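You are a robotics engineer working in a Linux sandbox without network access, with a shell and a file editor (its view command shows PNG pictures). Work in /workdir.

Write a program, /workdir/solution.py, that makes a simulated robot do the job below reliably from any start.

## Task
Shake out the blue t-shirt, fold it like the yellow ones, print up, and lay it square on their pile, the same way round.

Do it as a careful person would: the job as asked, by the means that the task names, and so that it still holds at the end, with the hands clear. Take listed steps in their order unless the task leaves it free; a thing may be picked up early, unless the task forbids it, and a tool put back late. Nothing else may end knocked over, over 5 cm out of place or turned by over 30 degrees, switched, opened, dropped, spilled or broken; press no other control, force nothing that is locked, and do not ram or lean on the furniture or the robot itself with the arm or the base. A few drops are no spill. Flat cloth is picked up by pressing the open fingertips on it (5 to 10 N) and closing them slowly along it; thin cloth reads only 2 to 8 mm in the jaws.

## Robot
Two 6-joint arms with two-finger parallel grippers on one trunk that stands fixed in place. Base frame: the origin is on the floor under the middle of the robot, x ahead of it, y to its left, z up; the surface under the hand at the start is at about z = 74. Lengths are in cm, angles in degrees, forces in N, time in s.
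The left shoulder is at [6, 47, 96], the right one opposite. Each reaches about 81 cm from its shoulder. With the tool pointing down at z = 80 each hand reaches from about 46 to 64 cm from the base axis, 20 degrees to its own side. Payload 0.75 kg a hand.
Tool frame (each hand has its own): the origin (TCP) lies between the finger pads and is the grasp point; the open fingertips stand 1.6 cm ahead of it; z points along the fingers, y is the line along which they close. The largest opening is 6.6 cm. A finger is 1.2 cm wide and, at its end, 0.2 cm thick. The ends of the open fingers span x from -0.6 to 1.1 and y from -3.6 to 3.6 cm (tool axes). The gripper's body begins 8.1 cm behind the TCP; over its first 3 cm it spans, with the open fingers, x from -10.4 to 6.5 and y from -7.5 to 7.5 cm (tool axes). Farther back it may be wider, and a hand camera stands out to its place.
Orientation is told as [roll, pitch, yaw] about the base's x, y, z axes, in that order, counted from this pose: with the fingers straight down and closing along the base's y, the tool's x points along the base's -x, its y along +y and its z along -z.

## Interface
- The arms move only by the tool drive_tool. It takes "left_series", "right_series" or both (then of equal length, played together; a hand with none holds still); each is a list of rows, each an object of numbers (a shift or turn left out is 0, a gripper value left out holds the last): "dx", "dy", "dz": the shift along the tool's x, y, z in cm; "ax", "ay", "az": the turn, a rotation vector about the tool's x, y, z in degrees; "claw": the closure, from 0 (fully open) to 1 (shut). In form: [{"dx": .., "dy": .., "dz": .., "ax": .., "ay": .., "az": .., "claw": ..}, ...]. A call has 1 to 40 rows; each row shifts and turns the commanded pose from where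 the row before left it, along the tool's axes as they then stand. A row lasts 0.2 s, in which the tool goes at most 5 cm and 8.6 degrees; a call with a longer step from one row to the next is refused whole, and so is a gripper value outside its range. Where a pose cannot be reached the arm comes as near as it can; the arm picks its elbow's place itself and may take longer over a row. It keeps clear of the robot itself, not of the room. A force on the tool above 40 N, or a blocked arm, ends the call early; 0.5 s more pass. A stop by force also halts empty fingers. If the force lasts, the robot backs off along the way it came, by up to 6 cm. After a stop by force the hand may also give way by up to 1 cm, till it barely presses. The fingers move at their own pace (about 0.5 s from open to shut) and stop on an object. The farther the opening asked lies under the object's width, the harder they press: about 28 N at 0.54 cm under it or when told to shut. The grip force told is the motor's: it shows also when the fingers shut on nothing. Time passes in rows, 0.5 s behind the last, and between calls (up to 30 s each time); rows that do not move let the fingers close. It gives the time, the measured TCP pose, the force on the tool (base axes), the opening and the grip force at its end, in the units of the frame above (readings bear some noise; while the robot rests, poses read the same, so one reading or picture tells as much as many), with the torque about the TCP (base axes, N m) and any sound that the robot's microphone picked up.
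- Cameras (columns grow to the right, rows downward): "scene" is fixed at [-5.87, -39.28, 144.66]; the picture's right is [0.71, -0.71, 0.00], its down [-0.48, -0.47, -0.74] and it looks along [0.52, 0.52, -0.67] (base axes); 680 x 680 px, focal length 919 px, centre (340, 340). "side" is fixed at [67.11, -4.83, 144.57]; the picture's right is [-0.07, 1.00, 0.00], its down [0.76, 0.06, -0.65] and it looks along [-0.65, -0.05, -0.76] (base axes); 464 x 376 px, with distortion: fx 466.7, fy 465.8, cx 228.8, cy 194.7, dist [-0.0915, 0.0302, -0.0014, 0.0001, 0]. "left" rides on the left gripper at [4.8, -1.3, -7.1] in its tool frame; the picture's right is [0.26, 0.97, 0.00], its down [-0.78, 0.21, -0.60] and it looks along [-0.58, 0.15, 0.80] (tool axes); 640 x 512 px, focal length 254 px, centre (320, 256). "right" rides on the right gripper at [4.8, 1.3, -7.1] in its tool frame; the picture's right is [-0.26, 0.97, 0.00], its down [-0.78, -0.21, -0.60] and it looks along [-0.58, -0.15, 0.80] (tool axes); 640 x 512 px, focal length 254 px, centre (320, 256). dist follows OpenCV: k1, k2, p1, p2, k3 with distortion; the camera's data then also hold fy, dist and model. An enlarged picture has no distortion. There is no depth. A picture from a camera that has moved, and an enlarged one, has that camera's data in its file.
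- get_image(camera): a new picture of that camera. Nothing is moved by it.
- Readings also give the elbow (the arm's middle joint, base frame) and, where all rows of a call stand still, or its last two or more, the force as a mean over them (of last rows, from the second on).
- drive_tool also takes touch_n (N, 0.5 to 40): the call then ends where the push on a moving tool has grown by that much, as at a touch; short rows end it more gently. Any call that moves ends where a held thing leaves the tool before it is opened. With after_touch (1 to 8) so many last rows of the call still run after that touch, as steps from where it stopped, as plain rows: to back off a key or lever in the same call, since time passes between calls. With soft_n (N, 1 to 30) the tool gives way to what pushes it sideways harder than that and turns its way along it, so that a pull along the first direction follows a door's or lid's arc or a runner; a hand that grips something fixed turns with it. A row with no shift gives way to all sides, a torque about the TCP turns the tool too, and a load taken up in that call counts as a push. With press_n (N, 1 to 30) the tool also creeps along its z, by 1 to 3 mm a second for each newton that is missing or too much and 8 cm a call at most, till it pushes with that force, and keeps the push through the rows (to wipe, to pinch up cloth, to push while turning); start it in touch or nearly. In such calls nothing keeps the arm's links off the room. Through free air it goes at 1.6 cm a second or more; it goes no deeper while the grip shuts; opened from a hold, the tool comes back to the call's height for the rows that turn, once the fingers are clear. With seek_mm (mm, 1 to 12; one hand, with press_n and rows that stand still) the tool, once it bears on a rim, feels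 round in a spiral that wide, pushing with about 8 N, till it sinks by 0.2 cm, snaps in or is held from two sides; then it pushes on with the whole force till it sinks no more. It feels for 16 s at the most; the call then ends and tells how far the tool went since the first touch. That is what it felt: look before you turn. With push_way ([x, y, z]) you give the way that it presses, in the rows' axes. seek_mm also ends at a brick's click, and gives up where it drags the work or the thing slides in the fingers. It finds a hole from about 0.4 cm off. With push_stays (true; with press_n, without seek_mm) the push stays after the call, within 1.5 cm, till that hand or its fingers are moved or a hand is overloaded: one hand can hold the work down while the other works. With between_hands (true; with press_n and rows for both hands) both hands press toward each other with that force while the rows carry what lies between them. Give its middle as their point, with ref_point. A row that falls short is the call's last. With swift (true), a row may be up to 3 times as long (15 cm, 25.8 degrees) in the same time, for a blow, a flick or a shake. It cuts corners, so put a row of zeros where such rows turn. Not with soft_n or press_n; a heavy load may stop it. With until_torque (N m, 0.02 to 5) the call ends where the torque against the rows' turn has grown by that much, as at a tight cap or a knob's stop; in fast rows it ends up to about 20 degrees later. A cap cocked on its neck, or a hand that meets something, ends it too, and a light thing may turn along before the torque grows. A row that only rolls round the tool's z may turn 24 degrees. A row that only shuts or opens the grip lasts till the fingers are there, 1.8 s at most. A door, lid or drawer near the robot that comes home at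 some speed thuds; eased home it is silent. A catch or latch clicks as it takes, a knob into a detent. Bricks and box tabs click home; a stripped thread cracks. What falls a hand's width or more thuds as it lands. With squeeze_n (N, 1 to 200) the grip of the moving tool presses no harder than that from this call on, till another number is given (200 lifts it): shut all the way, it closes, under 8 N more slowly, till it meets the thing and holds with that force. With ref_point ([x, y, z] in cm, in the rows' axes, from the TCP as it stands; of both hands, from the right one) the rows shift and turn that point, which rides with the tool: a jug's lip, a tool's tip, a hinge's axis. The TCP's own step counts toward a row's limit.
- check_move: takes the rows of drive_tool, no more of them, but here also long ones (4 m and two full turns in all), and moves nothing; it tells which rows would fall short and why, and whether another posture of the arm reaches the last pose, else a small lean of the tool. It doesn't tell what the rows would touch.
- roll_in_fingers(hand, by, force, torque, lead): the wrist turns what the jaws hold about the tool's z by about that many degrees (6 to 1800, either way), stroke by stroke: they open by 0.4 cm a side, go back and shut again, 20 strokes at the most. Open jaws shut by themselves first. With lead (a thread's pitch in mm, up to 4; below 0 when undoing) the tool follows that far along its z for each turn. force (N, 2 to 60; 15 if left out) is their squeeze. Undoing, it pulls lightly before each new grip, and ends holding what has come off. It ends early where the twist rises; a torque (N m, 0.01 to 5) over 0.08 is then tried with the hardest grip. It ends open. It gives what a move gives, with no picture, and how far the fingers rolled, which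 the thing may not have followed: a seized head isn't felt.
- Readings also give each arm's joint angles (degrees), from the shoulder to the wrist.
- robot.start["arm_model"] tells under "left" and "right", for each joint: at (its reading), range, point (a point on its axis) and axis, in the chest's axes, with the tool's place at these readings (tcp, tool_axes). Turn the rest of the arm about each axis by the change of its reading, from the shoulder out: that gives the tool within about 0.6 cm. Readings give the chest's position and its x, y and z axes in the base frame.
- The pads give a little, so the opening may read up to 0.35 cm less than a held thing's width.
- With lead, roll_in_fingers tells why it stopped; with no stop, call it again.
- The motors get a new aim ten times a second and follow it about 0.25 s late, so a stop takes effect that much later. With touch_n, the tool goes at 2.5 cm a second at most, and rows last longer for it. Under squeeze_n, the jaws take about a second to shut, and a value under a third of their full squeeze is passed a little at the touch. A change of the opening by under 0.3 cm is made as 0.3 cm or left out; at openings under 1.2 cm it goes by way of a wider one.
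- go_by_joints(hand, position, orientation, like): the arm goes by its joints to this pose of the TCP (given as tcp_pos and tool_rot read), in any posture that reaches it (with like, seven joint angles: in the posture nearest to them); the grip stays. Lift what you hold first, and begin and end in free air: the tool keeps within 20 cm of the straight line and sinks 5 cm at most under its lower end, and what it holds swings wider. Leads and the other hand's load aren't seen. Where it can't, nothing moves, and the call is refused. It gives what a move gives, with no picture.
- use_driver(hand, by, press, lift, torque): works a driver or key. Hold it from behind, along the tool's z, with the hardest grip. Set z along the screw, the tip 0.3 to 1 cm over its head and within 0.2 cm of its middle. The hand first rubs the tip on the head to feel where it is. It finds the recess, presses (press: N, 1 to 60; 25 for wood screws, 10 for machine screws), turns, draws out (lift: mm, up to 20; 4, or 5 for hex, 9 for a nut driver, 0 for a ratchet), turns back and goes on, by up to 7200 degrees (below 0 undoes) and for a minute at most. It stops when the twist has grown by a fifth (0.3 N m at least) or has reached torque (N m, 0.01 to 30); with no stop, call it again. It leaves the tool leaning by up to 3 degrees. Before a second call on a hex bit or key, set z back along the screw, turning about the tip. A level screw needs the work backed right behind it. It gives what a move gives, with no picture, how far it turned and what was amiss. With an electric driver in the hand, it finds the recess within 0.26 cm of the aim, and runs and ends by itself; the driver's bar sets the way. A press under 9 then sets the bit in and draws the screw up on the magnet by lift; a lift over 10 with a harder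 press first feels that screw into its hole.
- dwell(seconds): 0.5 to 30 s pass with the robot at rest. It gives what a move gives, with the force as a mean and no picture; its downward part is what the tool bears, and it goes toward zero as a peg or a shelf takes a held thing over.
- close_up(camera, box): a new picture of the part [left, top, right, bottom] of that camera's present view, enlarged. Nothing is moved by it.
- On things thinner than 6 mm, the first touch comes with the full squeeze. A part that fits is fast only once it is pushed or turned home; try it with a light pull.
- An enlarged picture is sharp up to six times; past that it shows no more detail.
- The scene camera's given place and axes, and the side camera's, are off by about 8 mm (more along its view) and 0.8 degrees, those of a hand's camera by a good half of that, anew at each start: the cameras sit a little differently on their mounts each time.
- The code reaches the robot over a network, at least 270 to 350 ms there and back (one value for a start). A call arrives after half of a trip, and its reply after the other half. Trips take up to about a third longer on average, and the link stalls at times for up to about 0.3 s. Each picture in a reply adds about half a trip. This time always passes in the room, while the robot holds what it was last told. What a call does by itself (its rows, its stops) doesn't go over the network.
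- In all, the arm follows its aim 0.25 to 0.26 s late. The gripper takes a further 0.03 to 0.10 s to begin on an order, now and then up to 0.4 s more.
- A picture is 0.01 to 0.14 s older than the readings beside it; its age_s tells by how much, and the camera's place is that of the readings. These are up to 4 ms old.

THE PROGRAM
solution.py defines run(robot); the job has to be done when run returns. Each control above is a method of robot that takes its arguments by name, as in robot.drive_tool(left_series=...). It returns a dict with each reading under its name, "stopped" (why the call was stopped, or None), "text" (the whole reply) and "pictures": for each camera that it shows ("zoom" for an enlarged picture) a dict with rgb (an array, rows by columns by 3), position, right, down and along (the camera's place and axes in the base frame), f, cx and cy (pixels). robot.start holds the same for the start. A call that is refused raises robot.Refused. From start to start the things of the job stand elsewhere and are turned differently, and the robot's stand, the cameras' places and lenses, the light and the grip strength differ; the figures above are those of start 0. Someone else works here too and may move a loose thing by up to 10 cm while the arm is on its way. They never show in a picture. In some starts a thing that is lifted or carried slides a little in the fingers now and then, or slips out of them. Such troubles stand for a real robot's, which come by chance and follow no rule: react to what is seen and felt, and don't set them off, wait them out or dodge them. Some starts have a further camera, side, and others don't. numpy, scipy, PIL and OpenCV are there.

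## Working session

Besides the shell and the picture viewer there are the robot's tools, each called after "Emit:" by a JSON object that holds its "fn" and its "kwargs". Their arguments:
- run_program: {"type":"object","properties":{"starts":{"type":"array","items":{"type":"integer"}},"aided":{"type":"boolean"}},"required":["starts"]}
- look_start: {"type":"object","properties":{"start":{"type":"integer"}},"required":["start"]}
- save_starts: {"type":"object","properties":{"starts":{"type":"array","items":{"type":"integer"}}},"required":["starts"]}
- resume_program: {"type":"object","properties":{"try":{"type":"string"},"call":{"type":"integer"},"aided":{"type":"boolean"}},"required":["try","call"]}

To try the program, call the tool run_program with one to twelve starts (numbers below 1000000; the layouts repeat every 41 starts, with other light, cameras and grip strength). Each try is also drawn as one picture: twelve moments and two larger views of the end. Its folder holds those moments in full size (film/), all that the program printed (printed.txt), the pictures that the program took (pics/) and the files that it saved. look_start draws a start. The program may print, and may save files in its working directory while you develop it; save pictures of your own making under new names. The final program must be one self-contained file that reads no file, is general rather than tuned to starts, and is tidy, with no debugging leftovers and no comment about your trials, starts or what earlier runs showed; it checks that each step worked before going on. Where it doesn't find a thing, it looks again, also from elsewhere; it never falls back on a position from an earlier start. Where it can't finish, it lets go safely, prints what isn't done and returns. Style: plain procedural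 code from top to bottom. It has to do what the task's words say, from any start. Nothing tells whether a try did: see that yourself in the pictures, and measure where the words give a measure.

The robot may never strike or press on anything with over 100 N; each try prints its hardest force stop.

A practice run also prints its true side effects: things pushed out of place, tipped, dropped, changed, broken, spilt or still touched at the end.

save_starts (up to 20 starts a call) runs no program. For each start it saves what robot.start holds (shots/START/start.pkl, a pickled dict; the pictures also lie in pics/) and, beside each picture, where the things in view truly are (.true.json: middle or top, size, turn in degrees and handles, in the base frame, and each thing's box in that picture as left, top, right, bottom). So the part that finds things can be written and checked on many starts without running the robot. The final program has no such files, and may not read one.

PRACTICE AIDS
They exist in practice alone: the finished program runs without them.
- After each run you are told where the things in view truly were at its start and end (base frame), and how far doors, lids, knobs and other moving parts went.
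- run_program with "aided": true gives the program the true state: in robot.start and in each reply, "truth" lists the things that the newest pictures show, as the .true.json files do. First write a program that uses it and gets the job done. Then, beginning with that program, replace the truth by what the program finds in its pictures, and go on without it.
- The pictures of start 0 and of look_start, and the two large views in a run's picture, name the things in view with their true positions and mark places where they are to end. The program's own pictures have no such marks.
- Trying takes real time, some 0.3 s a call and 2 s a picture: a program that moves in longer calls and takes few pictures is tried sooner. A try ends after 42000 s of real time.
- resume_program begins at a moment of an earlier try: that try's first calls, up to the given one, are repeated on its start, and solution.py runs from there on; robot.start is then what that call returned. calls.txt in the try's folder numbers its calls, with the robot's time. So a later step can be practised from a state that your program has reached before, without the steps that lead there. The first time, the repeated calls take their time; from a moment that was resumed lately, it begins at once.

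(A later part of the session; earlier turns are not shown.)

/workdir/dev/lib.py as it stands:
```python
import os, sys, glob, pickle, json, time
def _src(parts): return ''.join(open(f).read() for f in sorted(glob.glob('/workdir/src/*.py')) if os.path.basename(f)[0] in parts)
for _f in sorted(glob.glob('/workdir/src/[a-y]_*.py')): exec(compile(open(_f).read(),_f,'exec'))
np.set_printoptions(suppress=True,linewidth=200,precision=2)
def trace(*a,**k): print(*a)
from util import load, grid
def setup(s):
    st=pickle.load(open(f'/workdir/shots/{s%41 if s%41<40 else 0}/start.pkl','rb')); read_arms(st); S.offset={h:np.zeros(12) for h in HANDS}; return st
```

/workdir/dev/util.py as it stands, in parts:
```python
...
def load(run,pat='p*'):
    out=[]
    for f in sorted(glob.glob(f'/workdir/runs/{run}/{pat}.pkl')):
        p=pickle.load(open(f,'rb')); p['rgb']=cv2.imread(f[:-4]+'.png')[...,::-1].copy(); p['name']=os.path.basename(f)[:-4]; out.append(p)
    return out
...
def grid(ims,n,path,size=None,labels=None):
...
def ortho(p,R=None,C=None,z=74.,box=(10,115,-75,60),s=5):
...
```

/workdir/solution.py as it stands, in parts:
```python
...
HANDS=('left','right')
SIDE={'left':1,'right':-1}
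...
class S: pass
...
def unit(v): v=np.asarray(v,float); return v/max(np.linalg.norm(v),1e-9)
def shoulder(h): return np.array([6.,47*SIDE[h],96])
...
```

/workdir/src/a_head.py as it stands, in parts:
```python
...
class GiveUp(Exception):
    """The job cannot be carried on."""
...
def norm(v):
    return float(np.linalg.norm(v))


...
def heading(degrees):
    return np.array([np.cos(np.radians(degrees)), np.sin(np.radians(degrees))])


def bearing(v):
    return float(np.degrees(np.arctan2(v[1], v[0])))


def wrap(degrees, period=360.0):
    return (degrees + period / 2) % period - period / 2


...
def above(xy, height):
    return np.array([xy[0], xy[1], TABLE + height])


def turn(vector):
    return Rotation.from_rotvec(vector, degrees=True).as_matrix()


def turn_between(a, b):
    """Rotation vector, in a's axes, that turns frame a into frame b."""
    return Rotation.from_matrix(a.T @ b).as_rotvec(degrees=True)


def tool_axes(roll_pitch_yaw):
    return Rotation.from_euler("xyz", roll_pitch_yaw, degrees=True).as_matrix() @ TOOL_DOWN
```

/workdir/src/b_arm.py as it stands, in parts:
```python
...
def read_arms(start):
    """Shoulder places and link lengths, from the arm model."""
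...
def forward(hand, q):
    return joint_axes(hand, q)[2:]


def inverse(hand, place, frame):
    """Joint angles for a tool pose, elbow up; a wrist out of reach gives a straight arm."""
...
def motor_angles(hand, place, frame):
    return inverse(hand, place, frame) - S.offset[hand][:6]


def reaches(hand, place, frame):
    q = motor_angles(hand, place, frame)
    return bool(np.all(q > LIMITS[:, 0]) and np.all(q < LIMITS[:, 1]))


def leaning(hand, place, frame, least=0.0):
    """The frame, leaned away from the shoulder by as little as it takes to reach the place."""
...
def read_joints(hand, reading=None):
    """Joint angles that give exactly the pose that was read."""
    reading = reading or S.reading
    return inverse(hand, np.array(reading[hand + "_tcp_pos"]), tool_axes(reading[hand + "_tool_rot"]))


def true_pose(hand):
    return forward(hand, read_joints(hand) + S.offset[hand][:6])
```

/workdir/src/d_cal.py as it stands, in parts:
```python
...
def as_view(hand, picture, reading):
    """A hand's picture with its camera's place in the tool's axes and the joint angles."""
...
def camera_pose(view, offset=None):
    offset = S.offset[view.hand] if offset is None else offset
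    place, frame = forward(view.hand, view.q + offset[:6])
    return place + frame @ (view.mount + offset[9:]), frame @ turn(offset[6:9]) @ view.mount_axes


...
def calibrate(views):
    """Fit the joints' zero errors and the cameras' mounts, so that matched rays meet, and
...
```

View /workdir/v/a.jpg

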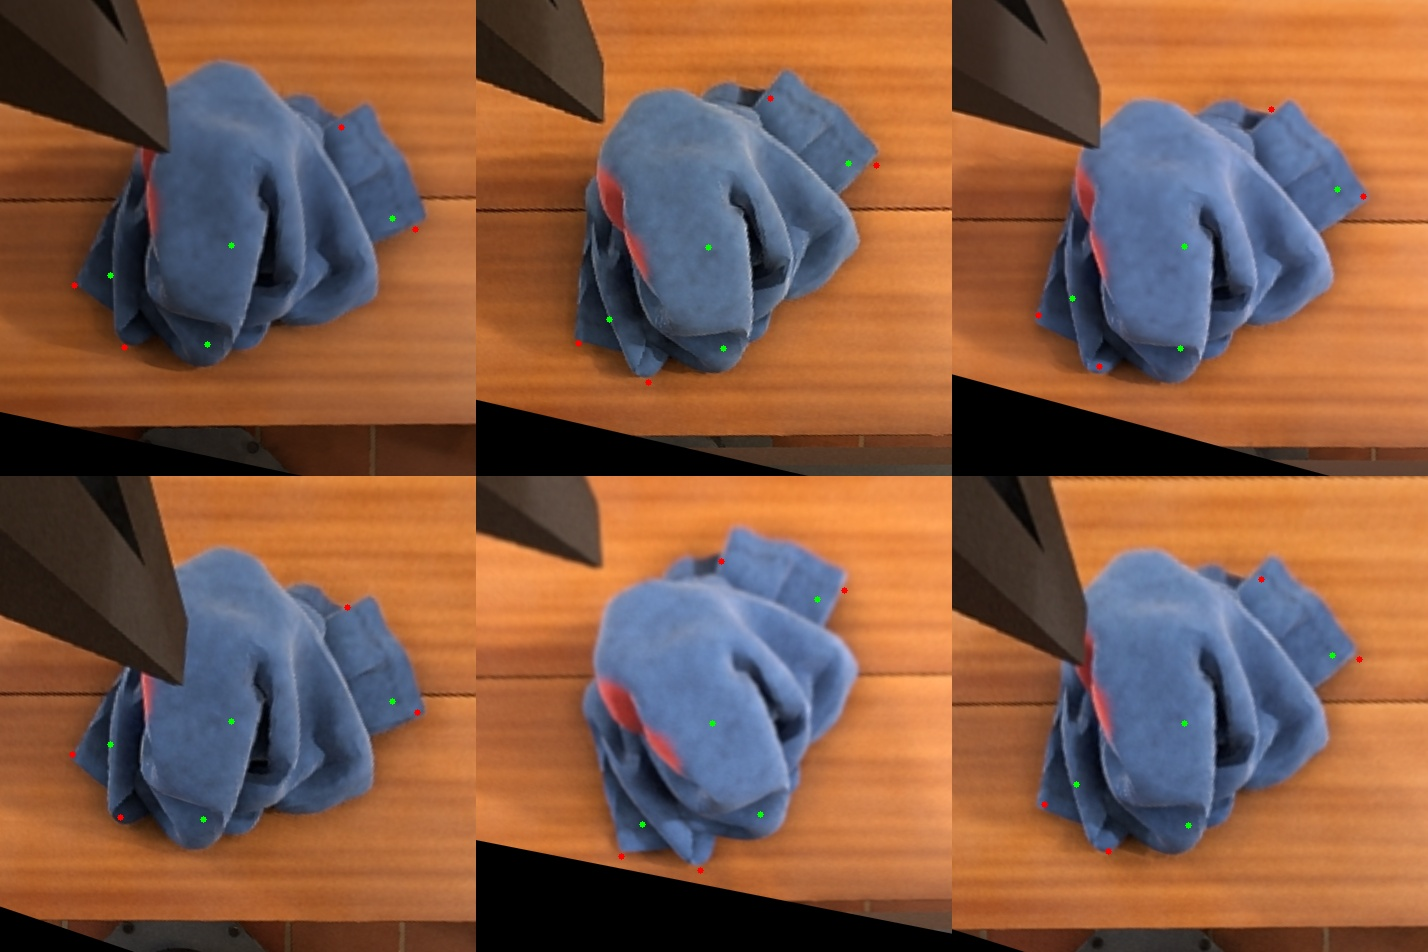

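```bash
cd /workdir; df -h . | tail -1; du -sh runs; cat > src/c_move.py <<'E'
# ---------------------------------------------------------------- moving

def pose(place=None, frame=None, gap=None):
    """What a hand is to reach: TCP, tool axes and opening. What is left out stays."""
    return place, frame, gap


def rows_for(legs):
    """Cut legs into steps of one row each. A leg holds a pose for one or both hands, and may
    give the least number of rows ("rows") and the longest step ("step")."""
    now, steps = dict(S.goal), []
    for leg in legs:
        ends = {hand: tuple(old if new is None else new for old, new in zip(now[hand], leg.get(hand, pose())))
                for hand in HANDS}
        step, count = leg.get("step", 4.6), leg.get("rows", 1)
        turns = {hand: turn_between(now[hand][1], ends[hand][1]) for hand in HANDS}
        for hand in HANDS:
            count = max(count, int(np.ceil(norm(ends[hand][0] - now[hand][0]) / step)),
                        int(np.ceil(norm(turns[hand]) / (1.7 * max(step, 4.6)))))
        for share in np.arange(1, count + 1) / count:
            steps.append({})
            for hand in HANDS:
                place = now[hand][0] + share * (ends[hand][0] - now[hand][0])
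                frame = now[hand][1] @ turn(share * turns[hand])
                if not reaches(hand, place, frame):
                    frame = leaning(hand, place, frame)
                    if frame is None:
                        raise GiveUp("the %s hand cannot reach %s" % (hand, place.round()))
                steps[-1][hand] = (place, frame, now[hand][2] + share * (ends[hand][2] - now[hand][2]))
        now = dict(steps[-1])
    return steps


def motor_rows(steps, limit):
    """The rows that drive_tool takes, each with the goal and the command that it leads to."""
    aim, rows = dict(S.aim), []
    for step in steps:
        ends = {hand: forward(hand, motor_angles(hand, *step[hand][:2])) for hand in HANDS}
        ends = {hand: (ends[hand][0] + S.nudge[hand], ends[hand][1]) for hand in HANDS}
        parts = int(np.ceil(max(max(norm(ends[hand][0] - aim[hand][0]) / 4.98,
                                    norm(turn_between(aim[hand][1], ends[hand][1])) / 8.58, 1e-6)
                                for hand in HANDS) / limit))
        for left in range(parts, 0, -1):
            row = {}
            for hand in HANDS:
                place, frame = aim[hand]
                shift, twist = (ends[hand][0] - place) / left, turn_between(frame, ends[hand][1]) / left
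                values = [*(frame.T @ shift), *twist, np.clip(1 - step[hand][2] / JAW, 0, 1)]
                row[hand] = dict(zip(("dx", "dy", "dz", "ax", "ay", "az", "claw"), map(float, values)))
                aim[hand] = (place + shift, frame @ turn(twist))
            rows.append((row, step, dict(aim)))
    return rows


def move(*legs, **options):
    """Play the legs. Returns whether they ran to their end."""
    hands = [hand for hand in HANDS if any(hand in leg for leg in legs)]
    rows = motor_rows(rows_for(legs), 3 if options.get("swift") else 1)
    for begin in range(0, len(rows), 40):
        chunk = rows[begin:begin + 40]
        series = {hand + "_series": [row[hand] for row, _, _ in chunk] for hand in hands}
        S.reading = S.robot.drive_tool(**series, **options)
        for hand in hands:
            S.goal[hand], S.aim[hand] = chunk[-1][1][hand], chunk[-1][2][hand]
        trace("move", len(chunk), reading=True)
        if S.reading["stopped"]:
            for hand in hands:
                S.goal[hand] = (*true_pose(hand), S.goal[hand][2])
                S.aim[hand] = forward(hand, read_joints(hand))
                S.nudge[hand], S.adrift[hand] = np.zeros(3), True
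            return False
    return True


def anchor(hand):
    """Go to the present goal by joints, so that the command is known exactly again."""
    place, frame, gap = S.goal[hand]
    S.goal[hand] = (place, leaning(hand, place, frame), gap)
    S.aim[hand] = forward(hand, motor_angles(hand, *S.goal[hand][:2]))
    angles = Rotation.from_matrix(S.aim[hand][1] @ TOOL_DOWN).as_euler("xyz", degrees=True)
    S.reading = S.robot.go_by_joints(hand=hand, position=S.aim[hand][0].tolist(), orientation=angles.tolist(),
                                     like=list(S.reading[hand + "_joint angles"]))
    S.nudge[hand], S.adrift[hand] = np.zeros(3), False
    trace("anchor", hand, reading=True)


def trim(hands):
    """Add to the command what the soft joints have left the hands short of, sideways."""
    for hand in hands:
        short = (S.goal[hand][0] - true_pose(hand)[0]) * [1, 1, 0]
        S.nudge[hand] = np.clip(S.nudge[hand] + 0.8 * short, -1.2, 1.2)


def width(hand):
    return S.reading[hand + "_grip_width"]


def snap(hand):
    view = as_view(hand, S.robot.get_image(camera=hand)["pictures"][hand], S.reading)
    trace("snap", hand, view=view)
    return view


def wake(robot):
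    S.robot, S.reading = robot, robot.start
    read_arms(robot.start)
    S.offset = {hand: np.zeros(len(OFFSET_SPREAD)) for hand in HANDS}
    S.goal = {hand: (*true_pose(hand), JAW) for hand in HANDS}
    S.aim = {hand: S.goal[hand][:2] for hand in HANDS}
    S.nudge = {hand: np.zeros(3) for hand in HANDS}
    S.adrift = {hand: True for hand in HANDS}


def upright(hand, place, yaw):
    """An open hand at this place, as nearly upright as it can be; yaw is told for the left hand."""
    place = np.array(place, float)
    return pose(place, leaning(hand, place, tool_axes([0, 0, yaw * SIDE[hand]])), JAW)


E
cat > dev/tracer.py <<'E'
import os, time, pickle
T = SimpleNamespace(t0=time.time(), n=0, k=0, last=time.time())
np.set_printoptions(suppress=True, linewidth=250, precision=2)
def start_id():
    try: return int(os.getcwd().split('start')[-1].split('_')[0])
    except Exception: return -1
def blue():
    for t in (S.reading.get('truth') or []):
        if 'blue' in t['name']: T.blue = t
    return getattr(T, 'blue', None)
def trace(*a, reading=False, view=None, image=None, data=None):
    s = ' '.join(('%.2f' % x) if isinstance(x, float) else str(x) for x in a)
    if reading or view is not None: T.n += 1
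    if reading:
        r = S.reading
        s = '#%d %s real %.0f t %.1f %s' % (T.n, s, time.time() - T.t0, r['time_s'], r['stopped'] or '')
        for h in HANDS:
            p, f = true_pose(h)
            s += '\n      %s goal %s err %s tilt %.0f F %s w %.2f' % (h[0], S.goal[h][0].round(1), (p - S.goal[h][0]).round(1), np.degrees(np.arccos(min(-f[2, 2], 1))), r[h + '_ft_force'], r[h + '_grip_width'])
        for k in r:
            if 'reach' in k or 'sound' in k or 'heard' in k: s += '\n      !! %s %s' % (k, r[k])
        b = blue()
        if b: s += '\n      own %s neck %s open %s' % (b.get('own_corners'), b.get('neck'), b.get('lies_open'))
    if view is not None:
        s = '#%d %s' % (T.n, s)
        cv2.imwrite('v%03d.png' % T.n, view.rgb[..., ::-1])
        with open('v%03d.pkl' % T.n, 'wb') as f:
            pickle.dump(({k: v for k, v in vars(view).items() if k != 'rgb'}, S.offset, S.reading.get('truth')), f)
    if image is not None:
        T.k += 1
        cv2.imwrite('i%03d_%s.jpg' % (T.n, a[0]), np.ascontiguousarray(image[..., ::-1]))
    if data is not None:
        with open('d%03d_%s.pkl' % (T.n, a[0]), 'wb') as f: pickle.dump(data, f)
    with open('trace.txt', 'a') as f: f.write(s + '\n')
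def film(tag):
    for c in ('scene',):
        p = S.robot.get_image(camera=c)['pictures'][c]; T.n += 1
        trace(tag, image=p['rgb'])

E
cat > dev/build.sh <<'E'
#!/bin/bash
# usage: build.sh experiment.py
cd /workdir; cat src/[a-y]_*.py dev/tracer.py "$@" > solution.py; python3 -m py_compile solution.py && wc -l solution.py
E
chmod +x dev/build.sh
cat > src/f_grip.py <<'E'
# ---------------------------------------------------------------- gripping

def grip_frame(hand, places, across, slack=20.0, least=0.0):
    """Tool axes that close about along `across` with both fingertips level, leaning as little
    as it takes to reach all the places."""
    best = (np.inf, None)
    for off in np.linspace(-slack, slack, 2 * int(slack // 10) + 1):
        for flip in (0, 180):
            yaw = wrap(bearing(across) - 90 + off + flip)
            outward = bearing(places[0] - S.shoulder[hand])
            for lean in np.arange(least, 46.0, 3.0):
                cost = lean + 0.6 * abs(off) + 0.03 * abs(wrap(yaw - outward))
                if cost >= best[0]:
                    break
                frame = tool_axes([0, -lean * np.sign(np.cos(np.radians(yaw - outward))), yaw])
                if all(reaches(hand, place - TIP * frame[:, 2], frame) for place in places):
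                    best = (cost, frame)
    return best[1]


def tips_at(place, frame, gap=None):
    """The pose that has the middle between the fingertips at this place."""
    return pose(place - TIP * frame[:, 2], frame, gap)


def pinch(grips, press=0.5):
    """Take the cloth's edge. A grip gives the spot where the inner finger presses on the cloth,
    the way out to the edge, the opening and the tool's axes. The inner finger stays where it is
    while the outer one closes along the table."""
    def leg(height, share=1.0, **more):
        poses = {}
        for hand, g in grips.items():
            out = g.frame[:2, 1] * np.sign(g.frame[:2, 1] @ g.out)
            gap = g.gap * share
            poses[hand] = tips_at(above(g.spot + out * (0.5 * g.gap * (1 - g.stay) + g.stay * gap / 2), g.height + height), g.frame, gap)
        return {**poses, **more}

    move(leg(12.0), leg(2.5))
    trim(grips)
    move(leg(0.7), leg(-press), leg(-press))
    move(leg(-press, 0.0, rows=4), leg(-press + 0.2, 0.0))
    return {hand: width(hand) > 0.12 for hand in grips}


E
cat > dev/e3.py <<'E'
def calibrate_views():
    for h in HANDS: anchor(h)
    views=[]
    for x,y,z,yaw in [(33,25,117,-20),(36,17,105,20),(50,18,95,0),(50,22,108,-70),(45,22,110,-150),(40,35,118,-90)]:
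        move({h:upright(h,(x,y*SIDE[h],z),yaw) for h in HANDS})
        views+=[snap(h) for h in HANDS]
    calibrate(views)
    S.goal={h:(*forward(h,inverse(h,*S.aim[h])+S.offset[h][:6]),JAW) for h in HANDS}
def views(c,over=True):
    for dx,dy,z in((-10,30,115),(10,32,112)):
        move({h:upright(h,(c[0]+dx,c[1]+dy*SIDE[h],z),-90) for h in HANDS})
        for h in HANDS: snap(h)
def G(spot,out,gap,frame,stay=1.0): return SimpleNamespace(spot=np.array(spot),out=unit(out),gap=gap,frame=frame,height=0.0,stay=stay)
def run(robot):
    wake(robot); k=STARTS.index(start_id()); calibrate_views()
    b=blue(); own=np.array(b['own_corners'])[:,:2]; c=np.array(b['centre'])[:2]
    views(c)
    a=bearing(own[3]-own[2])-bearing(np.array([34.0-38.1,-0.6+20.7])); Q=turn(UP*a)[:2,:2]
    M=lambda p: own[2]+Q@(np.array(p)-[38.1,-20.7])
    if k%2==0: A=(M([39.2,-20.6]),Q@heading(-110))
    else: A=(M([41.3,-19.0]),Q@heading(-62))
    B=(M([33.6,-0.4]),Q@heading(98))
    grips={}
    for h,(sp,out) in(('right',A),('left',B)):
        grips[h]=G(sp,out,3.5,grip_frame(h,[above(sp,0),above(sp,12)],out),stay=1.0 if k<8 else 0.5)
    move({h:pose(S.goal[h][0]*[1,1,0]+[0,0,100]) for h in HANDS})
    held=pinch(grips,press=[0.4,0.8][k//2%2]); trace('held',held)
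    y0=-6
    def both(x,half,z,**m):
        leg={}
        for h in HANDS:
            p=np.array([x,y0+SIDE[h]*half,z],float); leg[h]=pose(p,leaning(h,p,base[h]))
        return {**leg,**m}
    base={}
    for h in HANDS:
        f=grips[h].frame; yaw=bearing(f[:2,1])-90
        base[h]=tool_axes([0,0,0 if abs(wrap(yaw))<90 else 180])
    move({h:pose(S.goal[h][0]+8*UP) for h in HANDS},both(42,17,112))
    if k%3==0:
        move(both(42,24,112,step=0.5),touch_n=[4,8][k//3%2]); half=abs(S.goal['left'][0][1]-S.goal['right'][0][1])/2-0.3
        trace('half',half, S.reading['text'])
    else:
        half=[0,19,20.5][k%3]; move(both(42,half,112,step=1.5))
    film('hang')
    v=k//3
    if v in(0,1):
        move(both(42,half,104,step=14),both(42,half,116,step=14),both(42,half,104,step=14),both(42,half,116,step=14),both(42,half,112,step=14),swift=True)
    else:
        move(both(52,half,112,step=14),both(38,half,112,step=14),both(52,half,112,step=14),both(38,half,112,step=14),swift=True)
    if v in(0,2):
        move(both(60,half,108),both(60,half,106,rows=2))
        film('far')
        move(both(50,half,90,step=4),both(36,half,80,step=4),both(29,half,77.5,step=3))
    else:
        move(both(32,half,108,step=5),both(56,half,110,step=12),both(56,half,96,step=14),both(44,half,84,step=9),both(36,half,80,step=4),both(29,half,77.5,step=3),swift=True)
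    move({h:pose(S.goal[h][0]+0.3*UP,None,4.0) for h in HANDS}|{'rows':2},{h:pose(S.goal[h][0]+[0,SIDE[h]*3,14],None,JAW) for h in HANDS})
    views([45,y0])
    move({'right':upright('right',(42,-8,120),90)}); snap('right')
STARTS=[0,2,4,6,10,11,13,15,17,18,19,27]
E
dev/build.sh dev/e3.py
cat > dev/mock.py <<'E'
"""Kinematic stand-in for the robot: checks limits and that the code runs."""
import sys, os, pickle, json, glob, numpy as np, importlib.util
def make(mod,s):
    st=pickle.load(open(f'/workdir/shots/{s}/start.pkl','rb')); th=[]
    for f in glob.glob(f'/workdir/shots/{s}/pics/*true.json'): th+=json.load(open(f))['things']
    st['truth']=th
    class Rb:
        class Refused(Exception): pass
        start=st; t=0
        P={h:(np.array(st[h+'_tcp_pos']),mod.tool_axes(st[h+'_tool_rot'])) for h in mod.HANDS}; W={h:6.6 for h in mod.HANDS}
        def rd(self):
            r=dict(st); r['time_s']=self.t
            for h,(p,f) in self.P.items():
                r[h+'_tcp_pos']=p.round(2).tolist(); r[h+'_tool_rot']=mod.Rotation.from_matrix(f@mod.TOOL_DOWN).as_euler('xyz',degrees=True).tolist(); r[h+'_grip_width']=max(self.W[h],.4)
            return r
        def drive_tool(self,swift=False,**k):
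            m=3 if swift else 1
            for h in mod.HANDS:
                rows=k.get(h+'_series')
                if not rows: continue
                assert len(rows)<=40; n=len(rows)
                for r in rows:
                    p,f=self.P[h]; d=np.array([r['dx'],r['dy'],r['dz']]); a=np.array([r['ax'],r['ay'],r['az']])
                    assert np.linalg.norm(d)<=5*m and np.linalg.norm(a)<=8.6*m,r
                    q0=mod.inverse(h,p,f); self.P[h]=(p+f@d,f@mod.turn(a)); self.W[h]=6.6*(1-r['claw']); q=mod.inverse(h,*self.P[h])
                    if abs(q-q0).max()>25*m: print('JUMP',h,q0,q)
            self.t+=.2*n+.85
            return self.rd()
        def go_by_joints(self,hand,position,orientation,like): self.P[hand]=(np.array(position),mod.tool_axes(orientation)); return self.rd()
        def get_image(self,camera): self.t+=.5; return {'pictures':{camera:st['pictures'][camera]}}
        def dwell(self,seconds): return self.rd()
    return Rb()
if __name__=='__main__':
    for s in map(int,sys.argv[1:]):
        d=f'/tmp/mock_start{s}'; os.system(f'rm -rf {d}'); os.makedirs(d); os.chdir(d)
        sp=importlib.util.spec_from_file_location('sol','/workdir/solution.py'); mod=importlib.util.module_from_spec(sp); sp.loader.exec_module(mod)
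        mod.calibrate=lambda v:True
        r=make(mod,s%41); mod.run(r); print(s,'ok',round(r.t,1))
E
python3 dev/mock.py 0 2 4 6 10 11 13 15 17 18 19 27; grep -A2 move /tmp/mock_start10/trace.txt | cut -c1-75 | sed -n 40,90p | paste - - - - | cut -c1-200
```

```text
/dev/vda        252G  1.8G   80G   3% /
172M	runs
502 solution.py
JUMP right [  42.78   -5.91   94.57  -14.05   28.45 -178.54] [ 42.76  -3.19  87.28  -9.3   39.83 175.28]
0 ok 66.3
JUMP right [  42.79   -5.9    94.57  -14.06   28.45 -178.52] [ 42.77  -3.17  87.27  -9.31  39.82 175.3 ]
2 ok 63.2
JUMP right [  42.77   -5.94   94.66  -14.08   28.39 -178.51] [ 42.75  -3.22  87.37  -9.31  39.76 175.29]
4 ok 64.2
JUMP right [  42.78   -5.91   94.59  -14.06   28.43 -178.52] [ 42.76  -3.19  87.3   -9.31  39.8  175.29]
6 ok 64.4
JUMP right [  42.8    -5.89   94.55  -14.08   28.46 -178.5 ] [ 42.78  -3.16  87.25  -9.32  39.83 175.31]
10 ok 61.4
JUMP right [  42.77   -5.95   94.67  -14.09   28.4  -178.51] [ 42.75  -3.23  87.38  -9.32  39.77 175.29]
11 ok 60.8
JUMP right [  42.79   -5.91   94.58  -14.05   28.45 -178.53] [ 42.76  -3.18  87.28  -9.3   39.82 175.29]
13 ok 65.8
JUMP right [  42.78   -5.92   94.61  -14.07   28.43 -178.52] [ 42.76  -3.2   87.32  -9.31  39.8  175.3 ]
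15 ok 64.4
JUMP right [  42.79   -5.87   94.56  -14.07   28.43 -178.51] [ 42.77  -3.14  87.26  -9.31  39.8  175.3 ]
17 ok 63.0
JUMP right [  42.81   -5.93   94.65  -14.09   28.41 -178.48] [ 42.79  -3.21  87.36  -9.32  39.77 175.33]
18 ok 63.8
JUMP right [  42.79   -5.94   94.65  -14.09   28.42 -178.5 ] [ 42.76  -3.22  87.36  -9.32  39.78 175.31]
19 ok 61.0
JUMP right [  42.79   -5.94   94.62  -14.08   28.44 -178.51] [ 42.77  -3.22  87.33  -9.32  39.81 175.3 ]
27 ok 61.4
--	#29 move 3 real 0 t 32.2 	      l goal [22.2 -6.  75.2] err [0. 0. 0.] tilt 0 F [-0.2, 0.3, 0.1] w 3.	      r goal [ 41.6 -20.4  75.2] err [-0.  0.  0.] tilt 0 F [0.6, -0.4, -0.
--	#30 move 5 real 0 t 34.0 	      l goal [23.6 -7.1 75.4] err [-0. -0.  0.] tilt 0 F [-0.2, 0.3, 0.1] w	      r goal [ 41.  -18.8  75.4] err [0. 0. 0.] tilt 0 F [0.6, -0.4, -0.3] 
--	#31 move 11 real 0 t 37.1 	      l goal [ 42.  11. 112.] err [ 0. -0.  0.] tilt 7 F [-0.2, 0.3, 0.1] w	      r goal [ 42. -23. 112.] err [ 0. -0.  0.] tilt 0 F [0.6, -0.4, -0.3] 
--	#32 move 2 real 0 t 38.3 	      l goal [ 42.  13. 112.] err [ 0. -0. -0.] tilt 3 F [-0.2, 0.3, 0.1] w	      r goal [ 42. -25. 112.] err [ 0.  0. -0.] tilt 0 F [0.6, -0.4, -0.3] 
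--	#34 move 5 real 0 t 40.7 	      l goal [ 42.  13. 112.] err [-0.  0. -0.] tilt 3 F [-0.2, 0.3, 0.1] w	      r goal [ 42. -25. 112.] err [ 0.  0. -0.] tilt 0 F [0.6, -0.4, -0.3] 
--	#35 move 15 real 0 t 44.5 	      l goal [29.  13.  77.5] err [-0. -0.  0.] tilt 0 F [-0.2, 0.3, 0.1] w	      r goal [ 29.  -25.   77.5] err [0. 0. 0.] tilt 0 F [0.6, -0.4, -0.3] 
--	#36 move 6 real 0 t 46.6 	      l goal [29.  16.  91.5] err [-0.  0.  0.] tilt 0 F [-0.2, 0.3, 0.1] w	      r goal [ 29.  -28.   91.5] err [0. 0. 0.] tilt 0 F [0.6, -0.4, -0.3] 
--	#37 move 12 real 0 t 49.8 	      l goal [ 35.  24. 115.] err [ 0.  0. -0.] tilt 0 F [-0.2, 0.3, 0.1] w	      r goal [ 35. -36. 115.] err [ 0.  0. -0.] tilt 0 F [0.6, -0.4, -0.3] 
--	#40 move 5 real 0 t 52.7 	      l goal [ 55.  26. 112.] err [-0.  0.  0.] tilt 14 F [-0.2, 0.3, 0.1] 	      r goal [ 55. -38. 112.] err [0. 0. 0.] tilt 5 F [0.6, -0.4, -0.3] w 6
--	#43 move 32 real 1 t 60.9 	      l goal [ 55.  26. 112.] err [-0.  0.  0.] tilt 14 F [-0.2, 0.3, 0.1] 	      r goal [ 42.  -8. 120.] err [ 0. -0.  0.] tilt 28 F [0.6, -0.4, -0.3]
```

```bash
cd /workdir; python3 - <<'E'
import re
s=open('src/c_move.py').read()
s=s.replace("""                frame = now[hand][1] @ turn(share * turns[hand])
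""","""                frame = now[hand][1] @ turn(share * turns[hand])
                if norm(turns[hand]) > 100:
                    first, last = inverse(hand, *now[hand][:2]), inverse(hand, *ends[hand][:2])
                    frame = forward(hand, first + share * (last - first))[1]
""")
open('src/c_move.py','w').write(s)
E
dev/build.sh dev/e3.py; python3 dev/mock.py 0 2 4 10 17
cat > dev/t4.py <<'E'
from lib import *
from util import ortho
setup(0); P=load('004_start0'); V=[as_view(p['cam'],p,p['read']) for p in P[:19]]
calibrate(V[:18]); ims=[]
for z in (78,80,82,84):
  for i in (6,8,10):
    C,R=camera_pose(V[i]); o=ortho(P[i],R,C,z=z,box=(0,30,-10,30),s=10)
    for x in range(0,30,5): cv2.line(o,(0,(30-x)*10),(30,(30-x)*10),(0,255,0))
    ims.append(o)
grid(ims,3,'/workdir/v/a.jpg')
E
cd dev; python3 t4.py
```

```text
505 solution.py
0 ok 64.5
2 ok 61.4
4 ok 62.4
10 ok 59.6
17 ok 61.2
calibration 2421 0.8508880627839736 561 73.98027835064144 {'left': array([-0.58,  0.17,  0.22,  1.26, -0.2 ,  0.92,  0.2 , -0.07, -0.01,  0.12,  0.  , -0.09]), 'right': array([ 1.62,  0.59, -0.17, -4.27, -1.41, -1.53, -0.16,  0.3 , -0.16, -0.09,  0.57, -0.43])}
```

View /workdir/v/a.jpg

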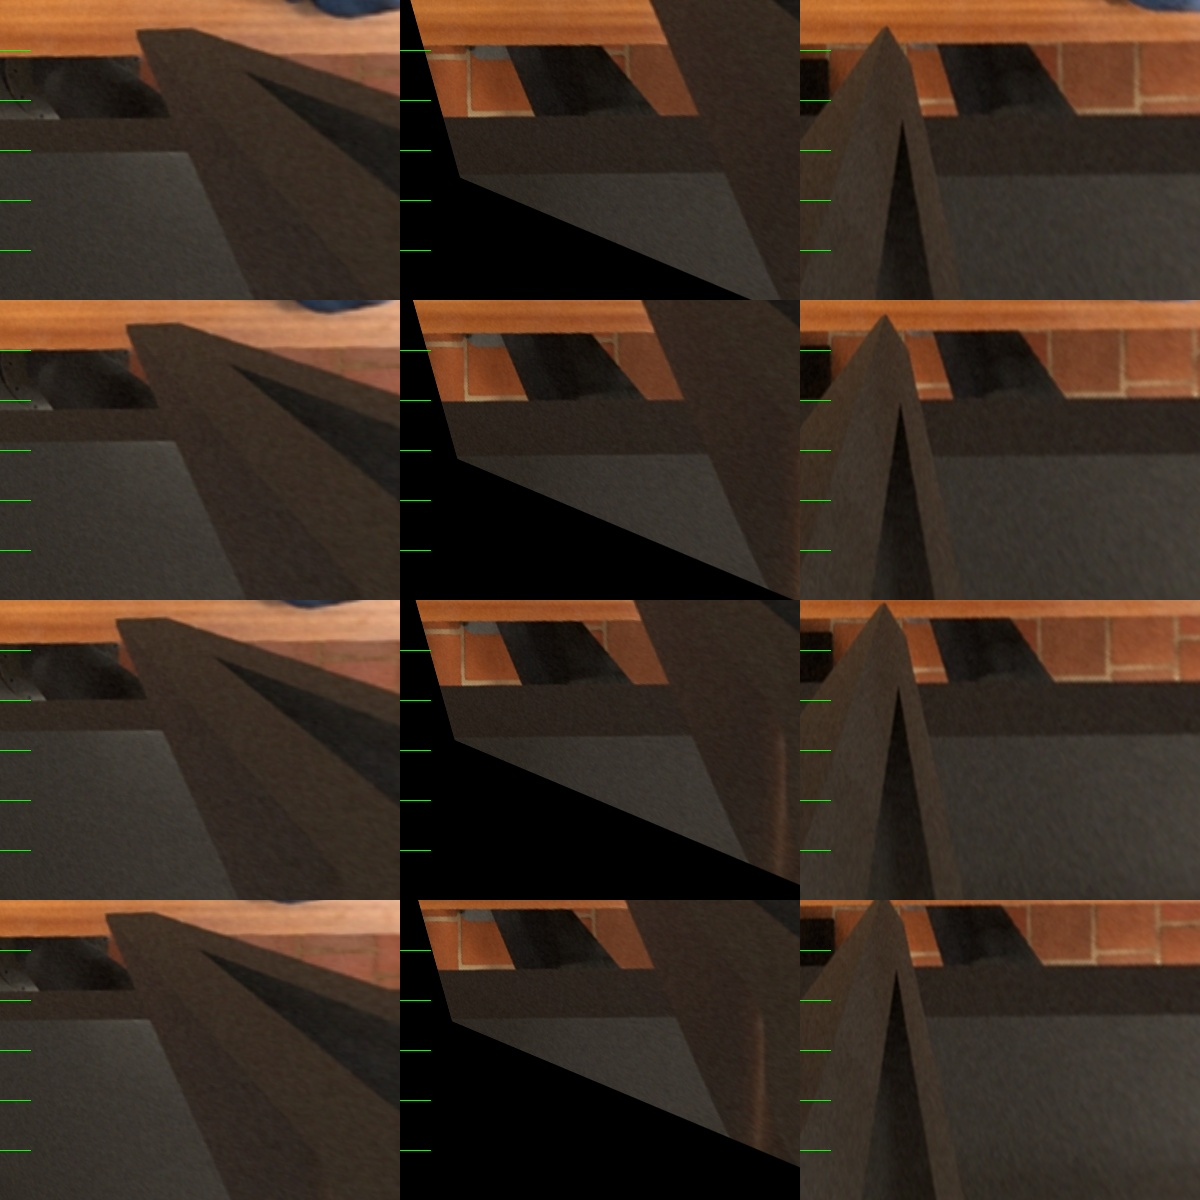

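```bash
cd /workdir; python3 - <<'E'
s=open('src/f_grip.py').read()
a=s.index('def grip_frame'); b=s.index('def tips_at')
s=s[:a]+'''BODY = np.array([[x, y * side, z] for side in (-1, 1) for x, y, z in
                 [(3.5, 7.5, -8.1), (-3.5, 7.5, -8.1), (6.5, 3.0, -6.0), (-10.4, 3.0, -8.1), (0.0, 6.5, -4.0)]])
STAND_FRONT, STAND_TOP = 18.0, 84.0


def body_clear(place, frame):
    """Whether the gripper's body keeps off the table and the robot's own stand."""
    corners = place + BODY @ frame.T
    return bool(np.all(corners[:, 2] > np.where(corners[:, 0] < STAND_FRONT + 1.2, STAND_TOP + 1.5, TABLE + 1.5)))


def grip_frame(hand, places, across, slack=20.0):
    """Tool axes that close about along `across` with both fingertips level, leaning as little
    as it takes to reach all the places."""
    outward = bearing(places[0] - S.shoulder[hand])
    choices = [(abs(lean) + 0.6 * abs(off) + 0.03 * abs(wrap(yaw - outward)), lean, yaw)
               for off in np.linspace(-slack, slack, 2 * int(slack // 10) + 1)
               for yaw in bearing(across) + off + np.array([-90, 90]) for lean in range(-36, 37, 3)]
    for _, lean, yaw in sorted(choices):
        frame = tool_axes([0, lean, yaw])
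        tcps = [place - TIP * frame[:, 2] for place in places]
        if all(body_clear(tcp, frame) and reaches(hand, tcp, frame) for tcp in tcps):
            return frame
    return None


'''+s[b:]
open('src/f_grip.py','w').write(s)
E
dev/build.sh dev/e3.py; python3 dev/mock.py 0 2 4 6 10 11 13 15 17 18 19 27 | paste -s; grep -A2 '#30 move' /tmp/mock_start10/trace.txt
```

```text
513 solution.py
0 ok 64.5	2 ok 63.0	4 ok 62.4	6 ok 62.6	10 ok 59.6	11 ok 59.0	13 ok 64.0	15 ok 62.6	17 ok 61.2	18 ok 62.0	19 ok 59.2	27 ok 59.6
#30 move 5 real 0 t 34.0 
      l goal [23.9 -6.9 75.3] err [-0. -0.  0.] tilt 15 F [-0.2, 0.3, 0.1] w 0.40
      r goal [ 41.  -18.8  75.4] err [0. 0. 0.] tilt 0 F [0.6, -0.4, -0.3] w 0.40
```

Emit:
{"fn": "run_program", "kwargs": {"starts": [0,2,4,6,10,11,13,15,17,18,19,27], "aided": true}}

```text
start 0: the program ran to its end; ended at 69 s after 46 calls; force stops 0; side effects: none; picture: runs/005_start0/film.png
truly, at the start (base frame, cm): blue t-shirt middle [36.7, -9.7, 77.2], its own corners (two of the hem, then the upper outer ends) [[29.1, -7.5, 74.1], [36.2, -9.2, 74.1], [38.1, -20.7, 74.1], [34.0, -0.6, 74.1]], the middle of its top edge [43.9, -14.6, 74.5], 21% lying open; checked napkin middle [40.2, -43.4, 76.5], its own corners [[38.0, -43.2, 75.2], [38.1, -31.9, 74.4], [40.0, -54.7, 77.2], [36.7, -49.5, 74.0]], 19% lying open; folded yellow t-shirt middle [45.3, 36.2, 77.1], turned -76.0 degrees; folded yellow t-shirt middle [46.6, 36.3, 75.0], turned -79.0 degrees
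truly, at the end (base frame, cm): blue t-shirt middle [30.1, -7.8, 74.4], its own corners (two of the hem, then the upper outer ends) [[49.4, 7.0, 75.0], [43.0, -19.9, 74.1], [20.9, -27.0, 68.2], [22.9, 12.0, 74.2]], the middle of its top edge [33.5, -10.6, 74.6], 59% lying open; folded yellow t-shirt middle [45.3, 36.2, 77.1], turned -76.0 degrees; folded yellow t-shirt middle [46.6, 36.3, 75.0], turned -79.0 degrees

start 2: the program ran to its end; ended at 70 s after 46 calls; force stops 0; side effects: none; picture: runs/005_start2/film.png
truly, at the start (base frame, cm): blue t-shirt middle [32.6, -12.5, 77.2], its own corners (two of the hem, then the upper outer ends) [[24.7, -13.2, 74.1], [31.9, -12.1, 74.1], [37.9, -22.1, 74.1], [26.8, -5.0, 74.1]], the middle of its top edge [41.0, -14.4, 74.5], 20% lying open; folded yellow t-shirt middle [40.9, 21.7, 77.1], turned -80.0 degrees; folded yellow t-shirt middle [42.2, 21.8, 75.0], turned -83.0 degrees; checked napkin middle [35.2, -48.4, 76.5], its own corners [[33.0, -48.2, 75.2], [33.1, -36.9, 74.4], [35.0, -59.7, 77.2], [31.7, -54.5, 74.0]], 19% lying open
truly, at the end (base frame, cm): blue t-shirt middle [41.3, -8.3, 75.0], its own corners (two of the hem, then the upper outer ends) [[53.2, 5.7, 74.2], [53.0, -26.1, 74.2], [29.4, -28.2, 74.8], [31.1, 10.9, 75.3]], the middle of its top edge [45.0, -10.0, 76.1], 54% lying open; folded yellow t-shirt middle [38.7, 23.1, 77.1], turned -99.0 degrees; folded yellow t-shirt middle [40.0, 21.5, 75.0], turned -102.0 degrees

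start 4: the program ran to its end; ended at 73 s after 46 calls; force stops 0; side effects: none; picture: runs/005_start4/film.png
truly, at the start (base frame, cm): blue t-shirt middle [32.5, -3.9, 77.2], its own corners (two of the hem, then the upper outer ends) [[24.6, -3.2, 74.1], [31.9, -3.5, 74.1], [36.0, -14.4, 74.1], [28.2, 4.5, 74.1]], the middle of its top edge [40.5, -7.4, 74.5], 21% lying open; checked napkin middle [35.2, -43.4, 76.5], its own corners [[33.0, -43.2, 75.2], [33.1, -31.9, 74.4], [35.0, -54.7, 77.2], [31.7, -49.5, 74.0]], 19% lying open; folded yellow t-shirt middle [41.5, 29.5, 77.1], turned -115.0 degrees; folded yellow t-shirt middle [42.0, 28.9, 75.0], turned -117.0 degrees
truly, at the end (base frame, cm): blue t-shirt middle [40.8, -5.6, 74.8], its own corners (two of the hem, then the upper outer ends) [[54.4, 10.6, 74.2], [50.5, -21.3, 74.2], [29.2, -26.4, 75.4], [29.2, 12.4, 74.7]], the middle of its top edge [42.6, -6.6, 74.6], 59% lying open; folded yellow t-shirt middle [41.5, 29.5, 77.1], turned -115.0 degrees; folded yellow t-shirt middle [42.0, 28.9, 75.0], turned -117.0 degrees

start 6: the program ran to its end; ended at 60 s after 44 calls; force stops 0; side effects: none; picture: runs/005_start6/film.png
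truly, at the start (base frame, cm): blue t-shirt middle [37.4, -13.9, 77.2], its own corners (two of the hem, then the upper outer ends) [[29.9, -11.4, 74.1], [36.9, -13.4, 74.1], [38.3, -24.9, 74.1], [35.2, -4.8, 74.1]], the middle of its top edge [44.4, -19.2, 74.5], 20% lying open; checked napkin middle [40.2, -53.4, 76.5], its own corners [[38.0, -53.2, 75.2], [38.1, -41.9, 74.4], [40.0, -64.7, 77.2], [36.7, -59.5, 74.0]], 19% lying open; folded yellow t-shirt middle [45.4, 25.1, 77.1], turned -89.0 degrees; folded yellow t-shirt middle [46.5, 24.3, 75.0], turned -91.0 degrees
truly, at the end (base frame, cm): blue t-shirt middle [56.0, 10.6, 76.6], its own corners (two of the hem, then the upper outer ends) [[53.5, 13.1, 75.4], [44.5, 9.3, 74.1], [51.1, 4.9, 74.1], [66.6, 18.7, 76.6]], the middle of its top edge [58.9, 6.7, 74.6], 22% lying open; folded yellow t-shirt middle [45.4, 25.1, 77.1], turned -89.0 degrees; folded yellow t-shirt middle [46.5, 24.3, 75.0], turned -91.0 degrees; checked napkin middle [40.2, -53.4, 76.5], its own corners [[38.0, -53.2, 75.2], [38.1, -41.9, 74.4], [40.0, -64.7, 77.2], [36.7, -59.5, 74.0]], 19% lying open

start 10: the program ran to its end; ended at 66 s after 44 calls; force stops 0; side effects: none; picture: runs/005_start10/film.png
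truly, at the start (base frame, cm): blue t-shirt middle [32.0, -12.2, 77.2], its own corners (two of the hem, then the upper outer ends) [[24.8, -15.5, 74.1], [31.3, -12.1, 74.1], [40.2, -19.6, 74.1], [24.1, -7.1, 74.1]], the middle of its top edge [40.7, -11.3, 74.5], 20% lying open; folded yellow t-shirt middle [40.7, 26.5, 77.1], turned -100.0 degrees; folded yellow t-shirt middle [41.6, 25.1, 75.0], turned -102.0 degrees; checked napkin middle [35.2, -48.4, 76.5], its own corners [[33.0, -48.2, 75.2], [33.1, -36.9, 74.4], [35.0, -59.7, 77.2], [31.7, -54.5, 74.0]], 19% lying open
truly, at the end (base frame, cm): blue t-shirt middle [39.7, -6.5, 75.1], its own corners (two of the hem, then the upper outer ends) [[43.9, 8.5, 74.2], [44.9, -21.6, 74.2], [28.5, -25.0, 74.8], [30.3, 13.3, 75.1]], the middle of its top edge [42.7, -8.5, 75.8], 46% lying open; folded yellow t-shirt middle [40.7, 26.5, 77.1], turned -100.0 degrees; folded yellow t-shirt middle [41.6, 25.1, 75.0], turned -102.0 degrees

start 11: the program ran to its end; ended at 70 s after 44 calls; force stops 0; side effects: none; picture: runs/005_start11/film.png
truly, at the start (base frame, cm): blue t-shirt middle [39.2, -10.8, 77.2], its own corners (two of the hem, then the upper outer ends) [[31.4, -12.3, 74.1], [38.5, -10.6, 74.1], [45.3, -20.0, 74.1], [32.8, -3.9, 74.1]], the middle of its top edge [47.8, -12.1, 74.5], 21% lying open; folded yellow t-shirt middle [45.4, 30.3, 77.1], turned -84.0 degrees; folded yellow t-shirt middle [46.7, 30.0, 75.0], turned -87.0 degrees; checked napkin middle [40.2, -43.4, 76.5], its own corners [[38.0, -43.2, 75.2], [38.1, -31.9, 74.4], [40.0, -54.7, 77.2], [36.7, -49.5, 74.0]], 19% lying open
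truly, at the end (base frame, cm): blue t-shirt middle [39.8, -8.0, 74.8], its own corners (two of the hem, then the upper outer ends) [[59.8, 5.2, 74.2], [55.9, -26.2, 74.8], [30.1, -29.8, 74.9], [30.1, 13.2, 74.5]], the middle of its top edge [42.5, -7.5, 74.6], 65% lying open; folded yellow t-shirt middle [45.4, 30.3, 77.1], turned -84.0 degrees; folded yellow t-shirt middle [46.7, 30.0, 75.0], turned -87.0 degrees

start 13: the program ran to its end; ended at 72 s after 46 calls; force stops 0; side effects: none; picture: runs/005_start13/film.png
truly, at the start (base frame, cm): blue t-shirt middle [37.8, -5.6, 77.2], its own corners (two of the hem, then the upper outer ends) [[30.0, -3.7, 74.1], [37.2, -5.0, 74.1], [39.6, -16.5, 74.1], [34.7, 3.4, 74.1]], the middle of its top edge [45.1, -10.2, 74.5], 20% lying open; checked napkin middle [40.2, -43.4, 76.5], its own corners [[38.0, -43.2, 75.2], [38.1, -31.9, 74.4], [40.0, -54.7, 77.2], [36.7, -49.5, 74.0]], 19% lying open; folded yellow t-shirt middle [45.6, 32.0, 77.1], turned -86.0 degrees; folded yellow t-shirt middle [46.9, 31.5, 75.0], turned -89.0 degrees
truly, at the end (base frame, cm): blue t-shirt middle [42.0, -5.6, 75.0], its own corners (two of the hem, then the upper outer ends) [[51.0, 10.8, 74.2], [51.7, -21.0, 74.2], [27.8, -21.5, 75.7], [31.1, 11.5, 75.8]], the middle of its top edge [45.4, -9.4, 76.0], 52% lying open; folded yellow t-shirt middle [45.6, 32.0, 77.1], turned -86.0 degrees; folded yellow t-shirt middle [46.9, 31.5, 75.0], turned -89.0 degrees

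start 15: the program ran to its end; ended at 73 s after 46 calls; force stops 0; side effects: none; picture: runs/005_start15/film.png
truly, at the start (base frame, cm): blue t-shirt middle [38.1, -15.1, 77.2], its own corners (two of the hem, then the upper outer ends) [[30.3, -14.3, 74.1], [37.5, -14.7, 74.1], [41.5, -25.6, 74.1], [33.9, -6.7, 74.1]], the middle of its top edge [46.1, -18.7, 74.5], 21% lying open; folded yellow t-shirt middle [45.5, 21.5, 77.1], turned -96.0 degrees; folded yellow t-shirt middle [46.4, 20.0, 75.0], turned -98.0 degrees; checked napkin middle [40.2, -53.4, 76.5], its own corners [[38.0, -53.2, 75.2], [38.1, -41.9, 74.4], [40.0, -64.7, 77.2], [36.7, -59.5, 74.0]], 19% lying open
truly, at the end (base frame, cm): blue t-shirt middle [44.6, 9.4, 77.8], its own corners (two of the hem, then the upper outer ends) [[39.8, 8.6, 76.6], [39.3, 6.0, 74.2], [50.0, 2.4, 74.1], [31.2, 12.8, 75.4]], the middle of its top edge [50.3, 18.1, 80.0], 22% lying open; folded yellow t-shirt middle [45.5, 21.6, 77.1], turned -98.0 degrees; folded yellow t-shirt middle [46.4, 20.0, 75.0], turned -99.0 degrees

start 17: the program ran to its end; ended at 72 s after 46 calls; force stops 0; side effects: none; picture: runs/005_start17/film.png
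truly, at the start (base frame, cm): blue t-shirt middle [37.8, -1.2, 77.2], its own corners (two of the hem, then the upper outer ends) [[30.2, -3.5, 74.1], [37.0, -1.0, 74.1], [44.9, -9.6, 74.1], [30.6, 4.9, 74.1]], the middle of its top edge [46.4, -1.4, 74.5], 21% lying open; folded yellow t-shirt middle [45.7, 29.7, 77.1], turned -75.0 degrees; folded yellow t-shirt middle [47.0, 29.9, 75.0], turned -78.0 degrees; checked napkin middle [40.2, -43.4, 76.5], its own corners [[38.0, -43.2, 75.2], [38.1, -31.9, 74.4], [40.0, -54.7, 77.2], [36.7, -49.5, 74.0]], 19% lying open
truly, at the end (base frame, cm): blue t-shirt middle [40.6, -6.0, 74.8], its own corners (two of the hem, then the upper outer ends) [[55.1, 9.8, 74.1], [51.8, -21.9, 74.1], [28.5, -27.3, 75.1], [30.0, 13.1, 74.1]], the middle of its top edge [41.2, -7.3, 74.6], 60% lying open; folded yellow t-shirt middle [45.7, 29.7, 77.1], turned -75.0 degrees; folded yellow t-shirt middle [47.0, 29.9, 75.0], turned -78.0 degrees

start 18: the program ran to its end; ended at 70 s after 44 calls; force stops 0; side effects: none; picture: runs/005_start18/film.png
truly, at the start (base frame, cm): blue t-shirt middle [38.3, -9.4, 77.2], its own corners (two of the hem, then the upper outer ends) [[30.3, -9.3, 74.1], [37.6, -9.0, 74.1], [42.5, -19.6, 74.1], [33.3, -1.3, 74.1]], the middle of its top edge [46.5, -12.2, 74.5], 21% lying open; checked napkin middle [40.2, -43.4, 76.5], its own corners [[38.0, -43.2, 75.2], [38.1, -31.9, 74.4], [40.0, -54.7, 77.2], [36.7, -49.5, 74.0]], 19% lying open
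truly, at the end (base frame, cm): blue t-shirt middle [45.4, 10.1, 76.3], its own corners (two of the hem, then the upper outer ends) [[43.3, 16.6, 74.8], [38.4, 8.5, 74.2], [48.6, 4.4, 74.1], [29.9, 12.3, 74.1]], the middle of its top edge [52.7, 12.3, 78.3], 23% lying open; folded yellow t-shirt middle [45.5, 38.2, 77.1], turned -85.0 degrees; folded yellow t-shirt middle [46.8, 37.8, 75.0], turned -87.0 degrees

start 19: the program ran to its end; ended at 71 s after 44 calls; force stops 0; side effects: none; picture: runs/005_start19/film.png
truly, at the start (base frame, cm): blue t-shirt middle [36.6, -10.3, 77.2], its own corners (two of the hem, then the upper outer ends) [[28.7, -11.1, 74.1], [35.9, -9.9, 74.1], [41.9, -19.9, 74.1], [30.7, -2.8, 74.1]], the middle of its top edge [45.0, -12.1, 74.5], 20% lying open; checked napkin middle [40.2, -43.4, 76.5], its own corners [[38.0, -43.2, 75.2], [38.1, -31.9, 74.4], [40.0, -54.7, 77.2], [36.7, -49.5, 74.0]], 19% lying open; folded yellow t-shirt middle [45.9, 31.1, 77.1], turned -78.0 degrees; folded yellow t-shirt middle [47.3, 31.2, 75.0], turned -81.0 degrees
truly, at the end (base frame, cm): blue t-shirt middle [41.2, -6.0, 74.9], its own corners (two of the hem, then the upper outer ends) [[55.2, 10.1, 74.2], [53.4, -21.8, 74.1], [28.4, -26.6, 74.8], [30.2, 11.3, 74.6]], the middle of its top edge [42.7, -9.2, 76.3], 57% lying open; folded yellow t-shirt middle [45.9, 31.1, 77.1], turned -78.0 degrees; folded yellow t-shirt middle [47.3, 31.2, 75.0], turned -81.0 degrees

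start 27: the program ran to its end; ended at 69 s after 44 calls; force stops 0; side effects: none; picture: runs/005_start27/film.png
truly, at the start (base frame, cm): blue t-shirt middle [35.8, -11.8, 77.2], its own corners (two of the hem, then the upper outer ends) [[28.1, -9.8, 74.1], [35.2, -11.3, 74.1], [37.5, -22.7, 74.1], [32.9, -2.8, 74.1]], the middle of its top edge [43.1, -16.5, 74.5], 21% lying open; folded yellow t-shirt middle [40.4, 28.8, 77.1], turned -88.0 degrees; folded yellow t-shirt middle [41.5, 28.1, 75.0], turned -91.0 degrees; checked napkin middle [35.2, -48.4, 76.5], its own corners [[33.0, -48.2, 75.2], [33.1, -36.9, 74.4], [35.0, -59.7, 77.2], [31.7, -54.5, 74.0]], 19% lying open
truly, at the end (base frame, cm): blue t-shirt middle [43.0, -25.2, 76.3], its own corners (two of the hem, then the upper outer ends) [[32.0, -18.0, 74.2], [52.2, -26.8, 75.2], [29.1, -29.9, 75.8], [43.8, -12.8, 74.2]], the middle of its top edge [51.7, -32.0, 76.3], 29% lying open; folded yellow t-shirt middle [40.4, 28.8, 77.1], turned -88.0 degrees; folded yellow t-shirt middle [41.5, 28.1, 75.0], turned -91.0 degrees
```

```bash
ls /workdir/runs
```

```text
003_start0
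004_start0
004_start10
004_start18
004_start2
004_start4
004_start6
005_start0
005_start10
005_start11
005_start13
005_start15
005_start17
005_start18
005_start19
005_start2
005_start27
005_start4
005_start6
```

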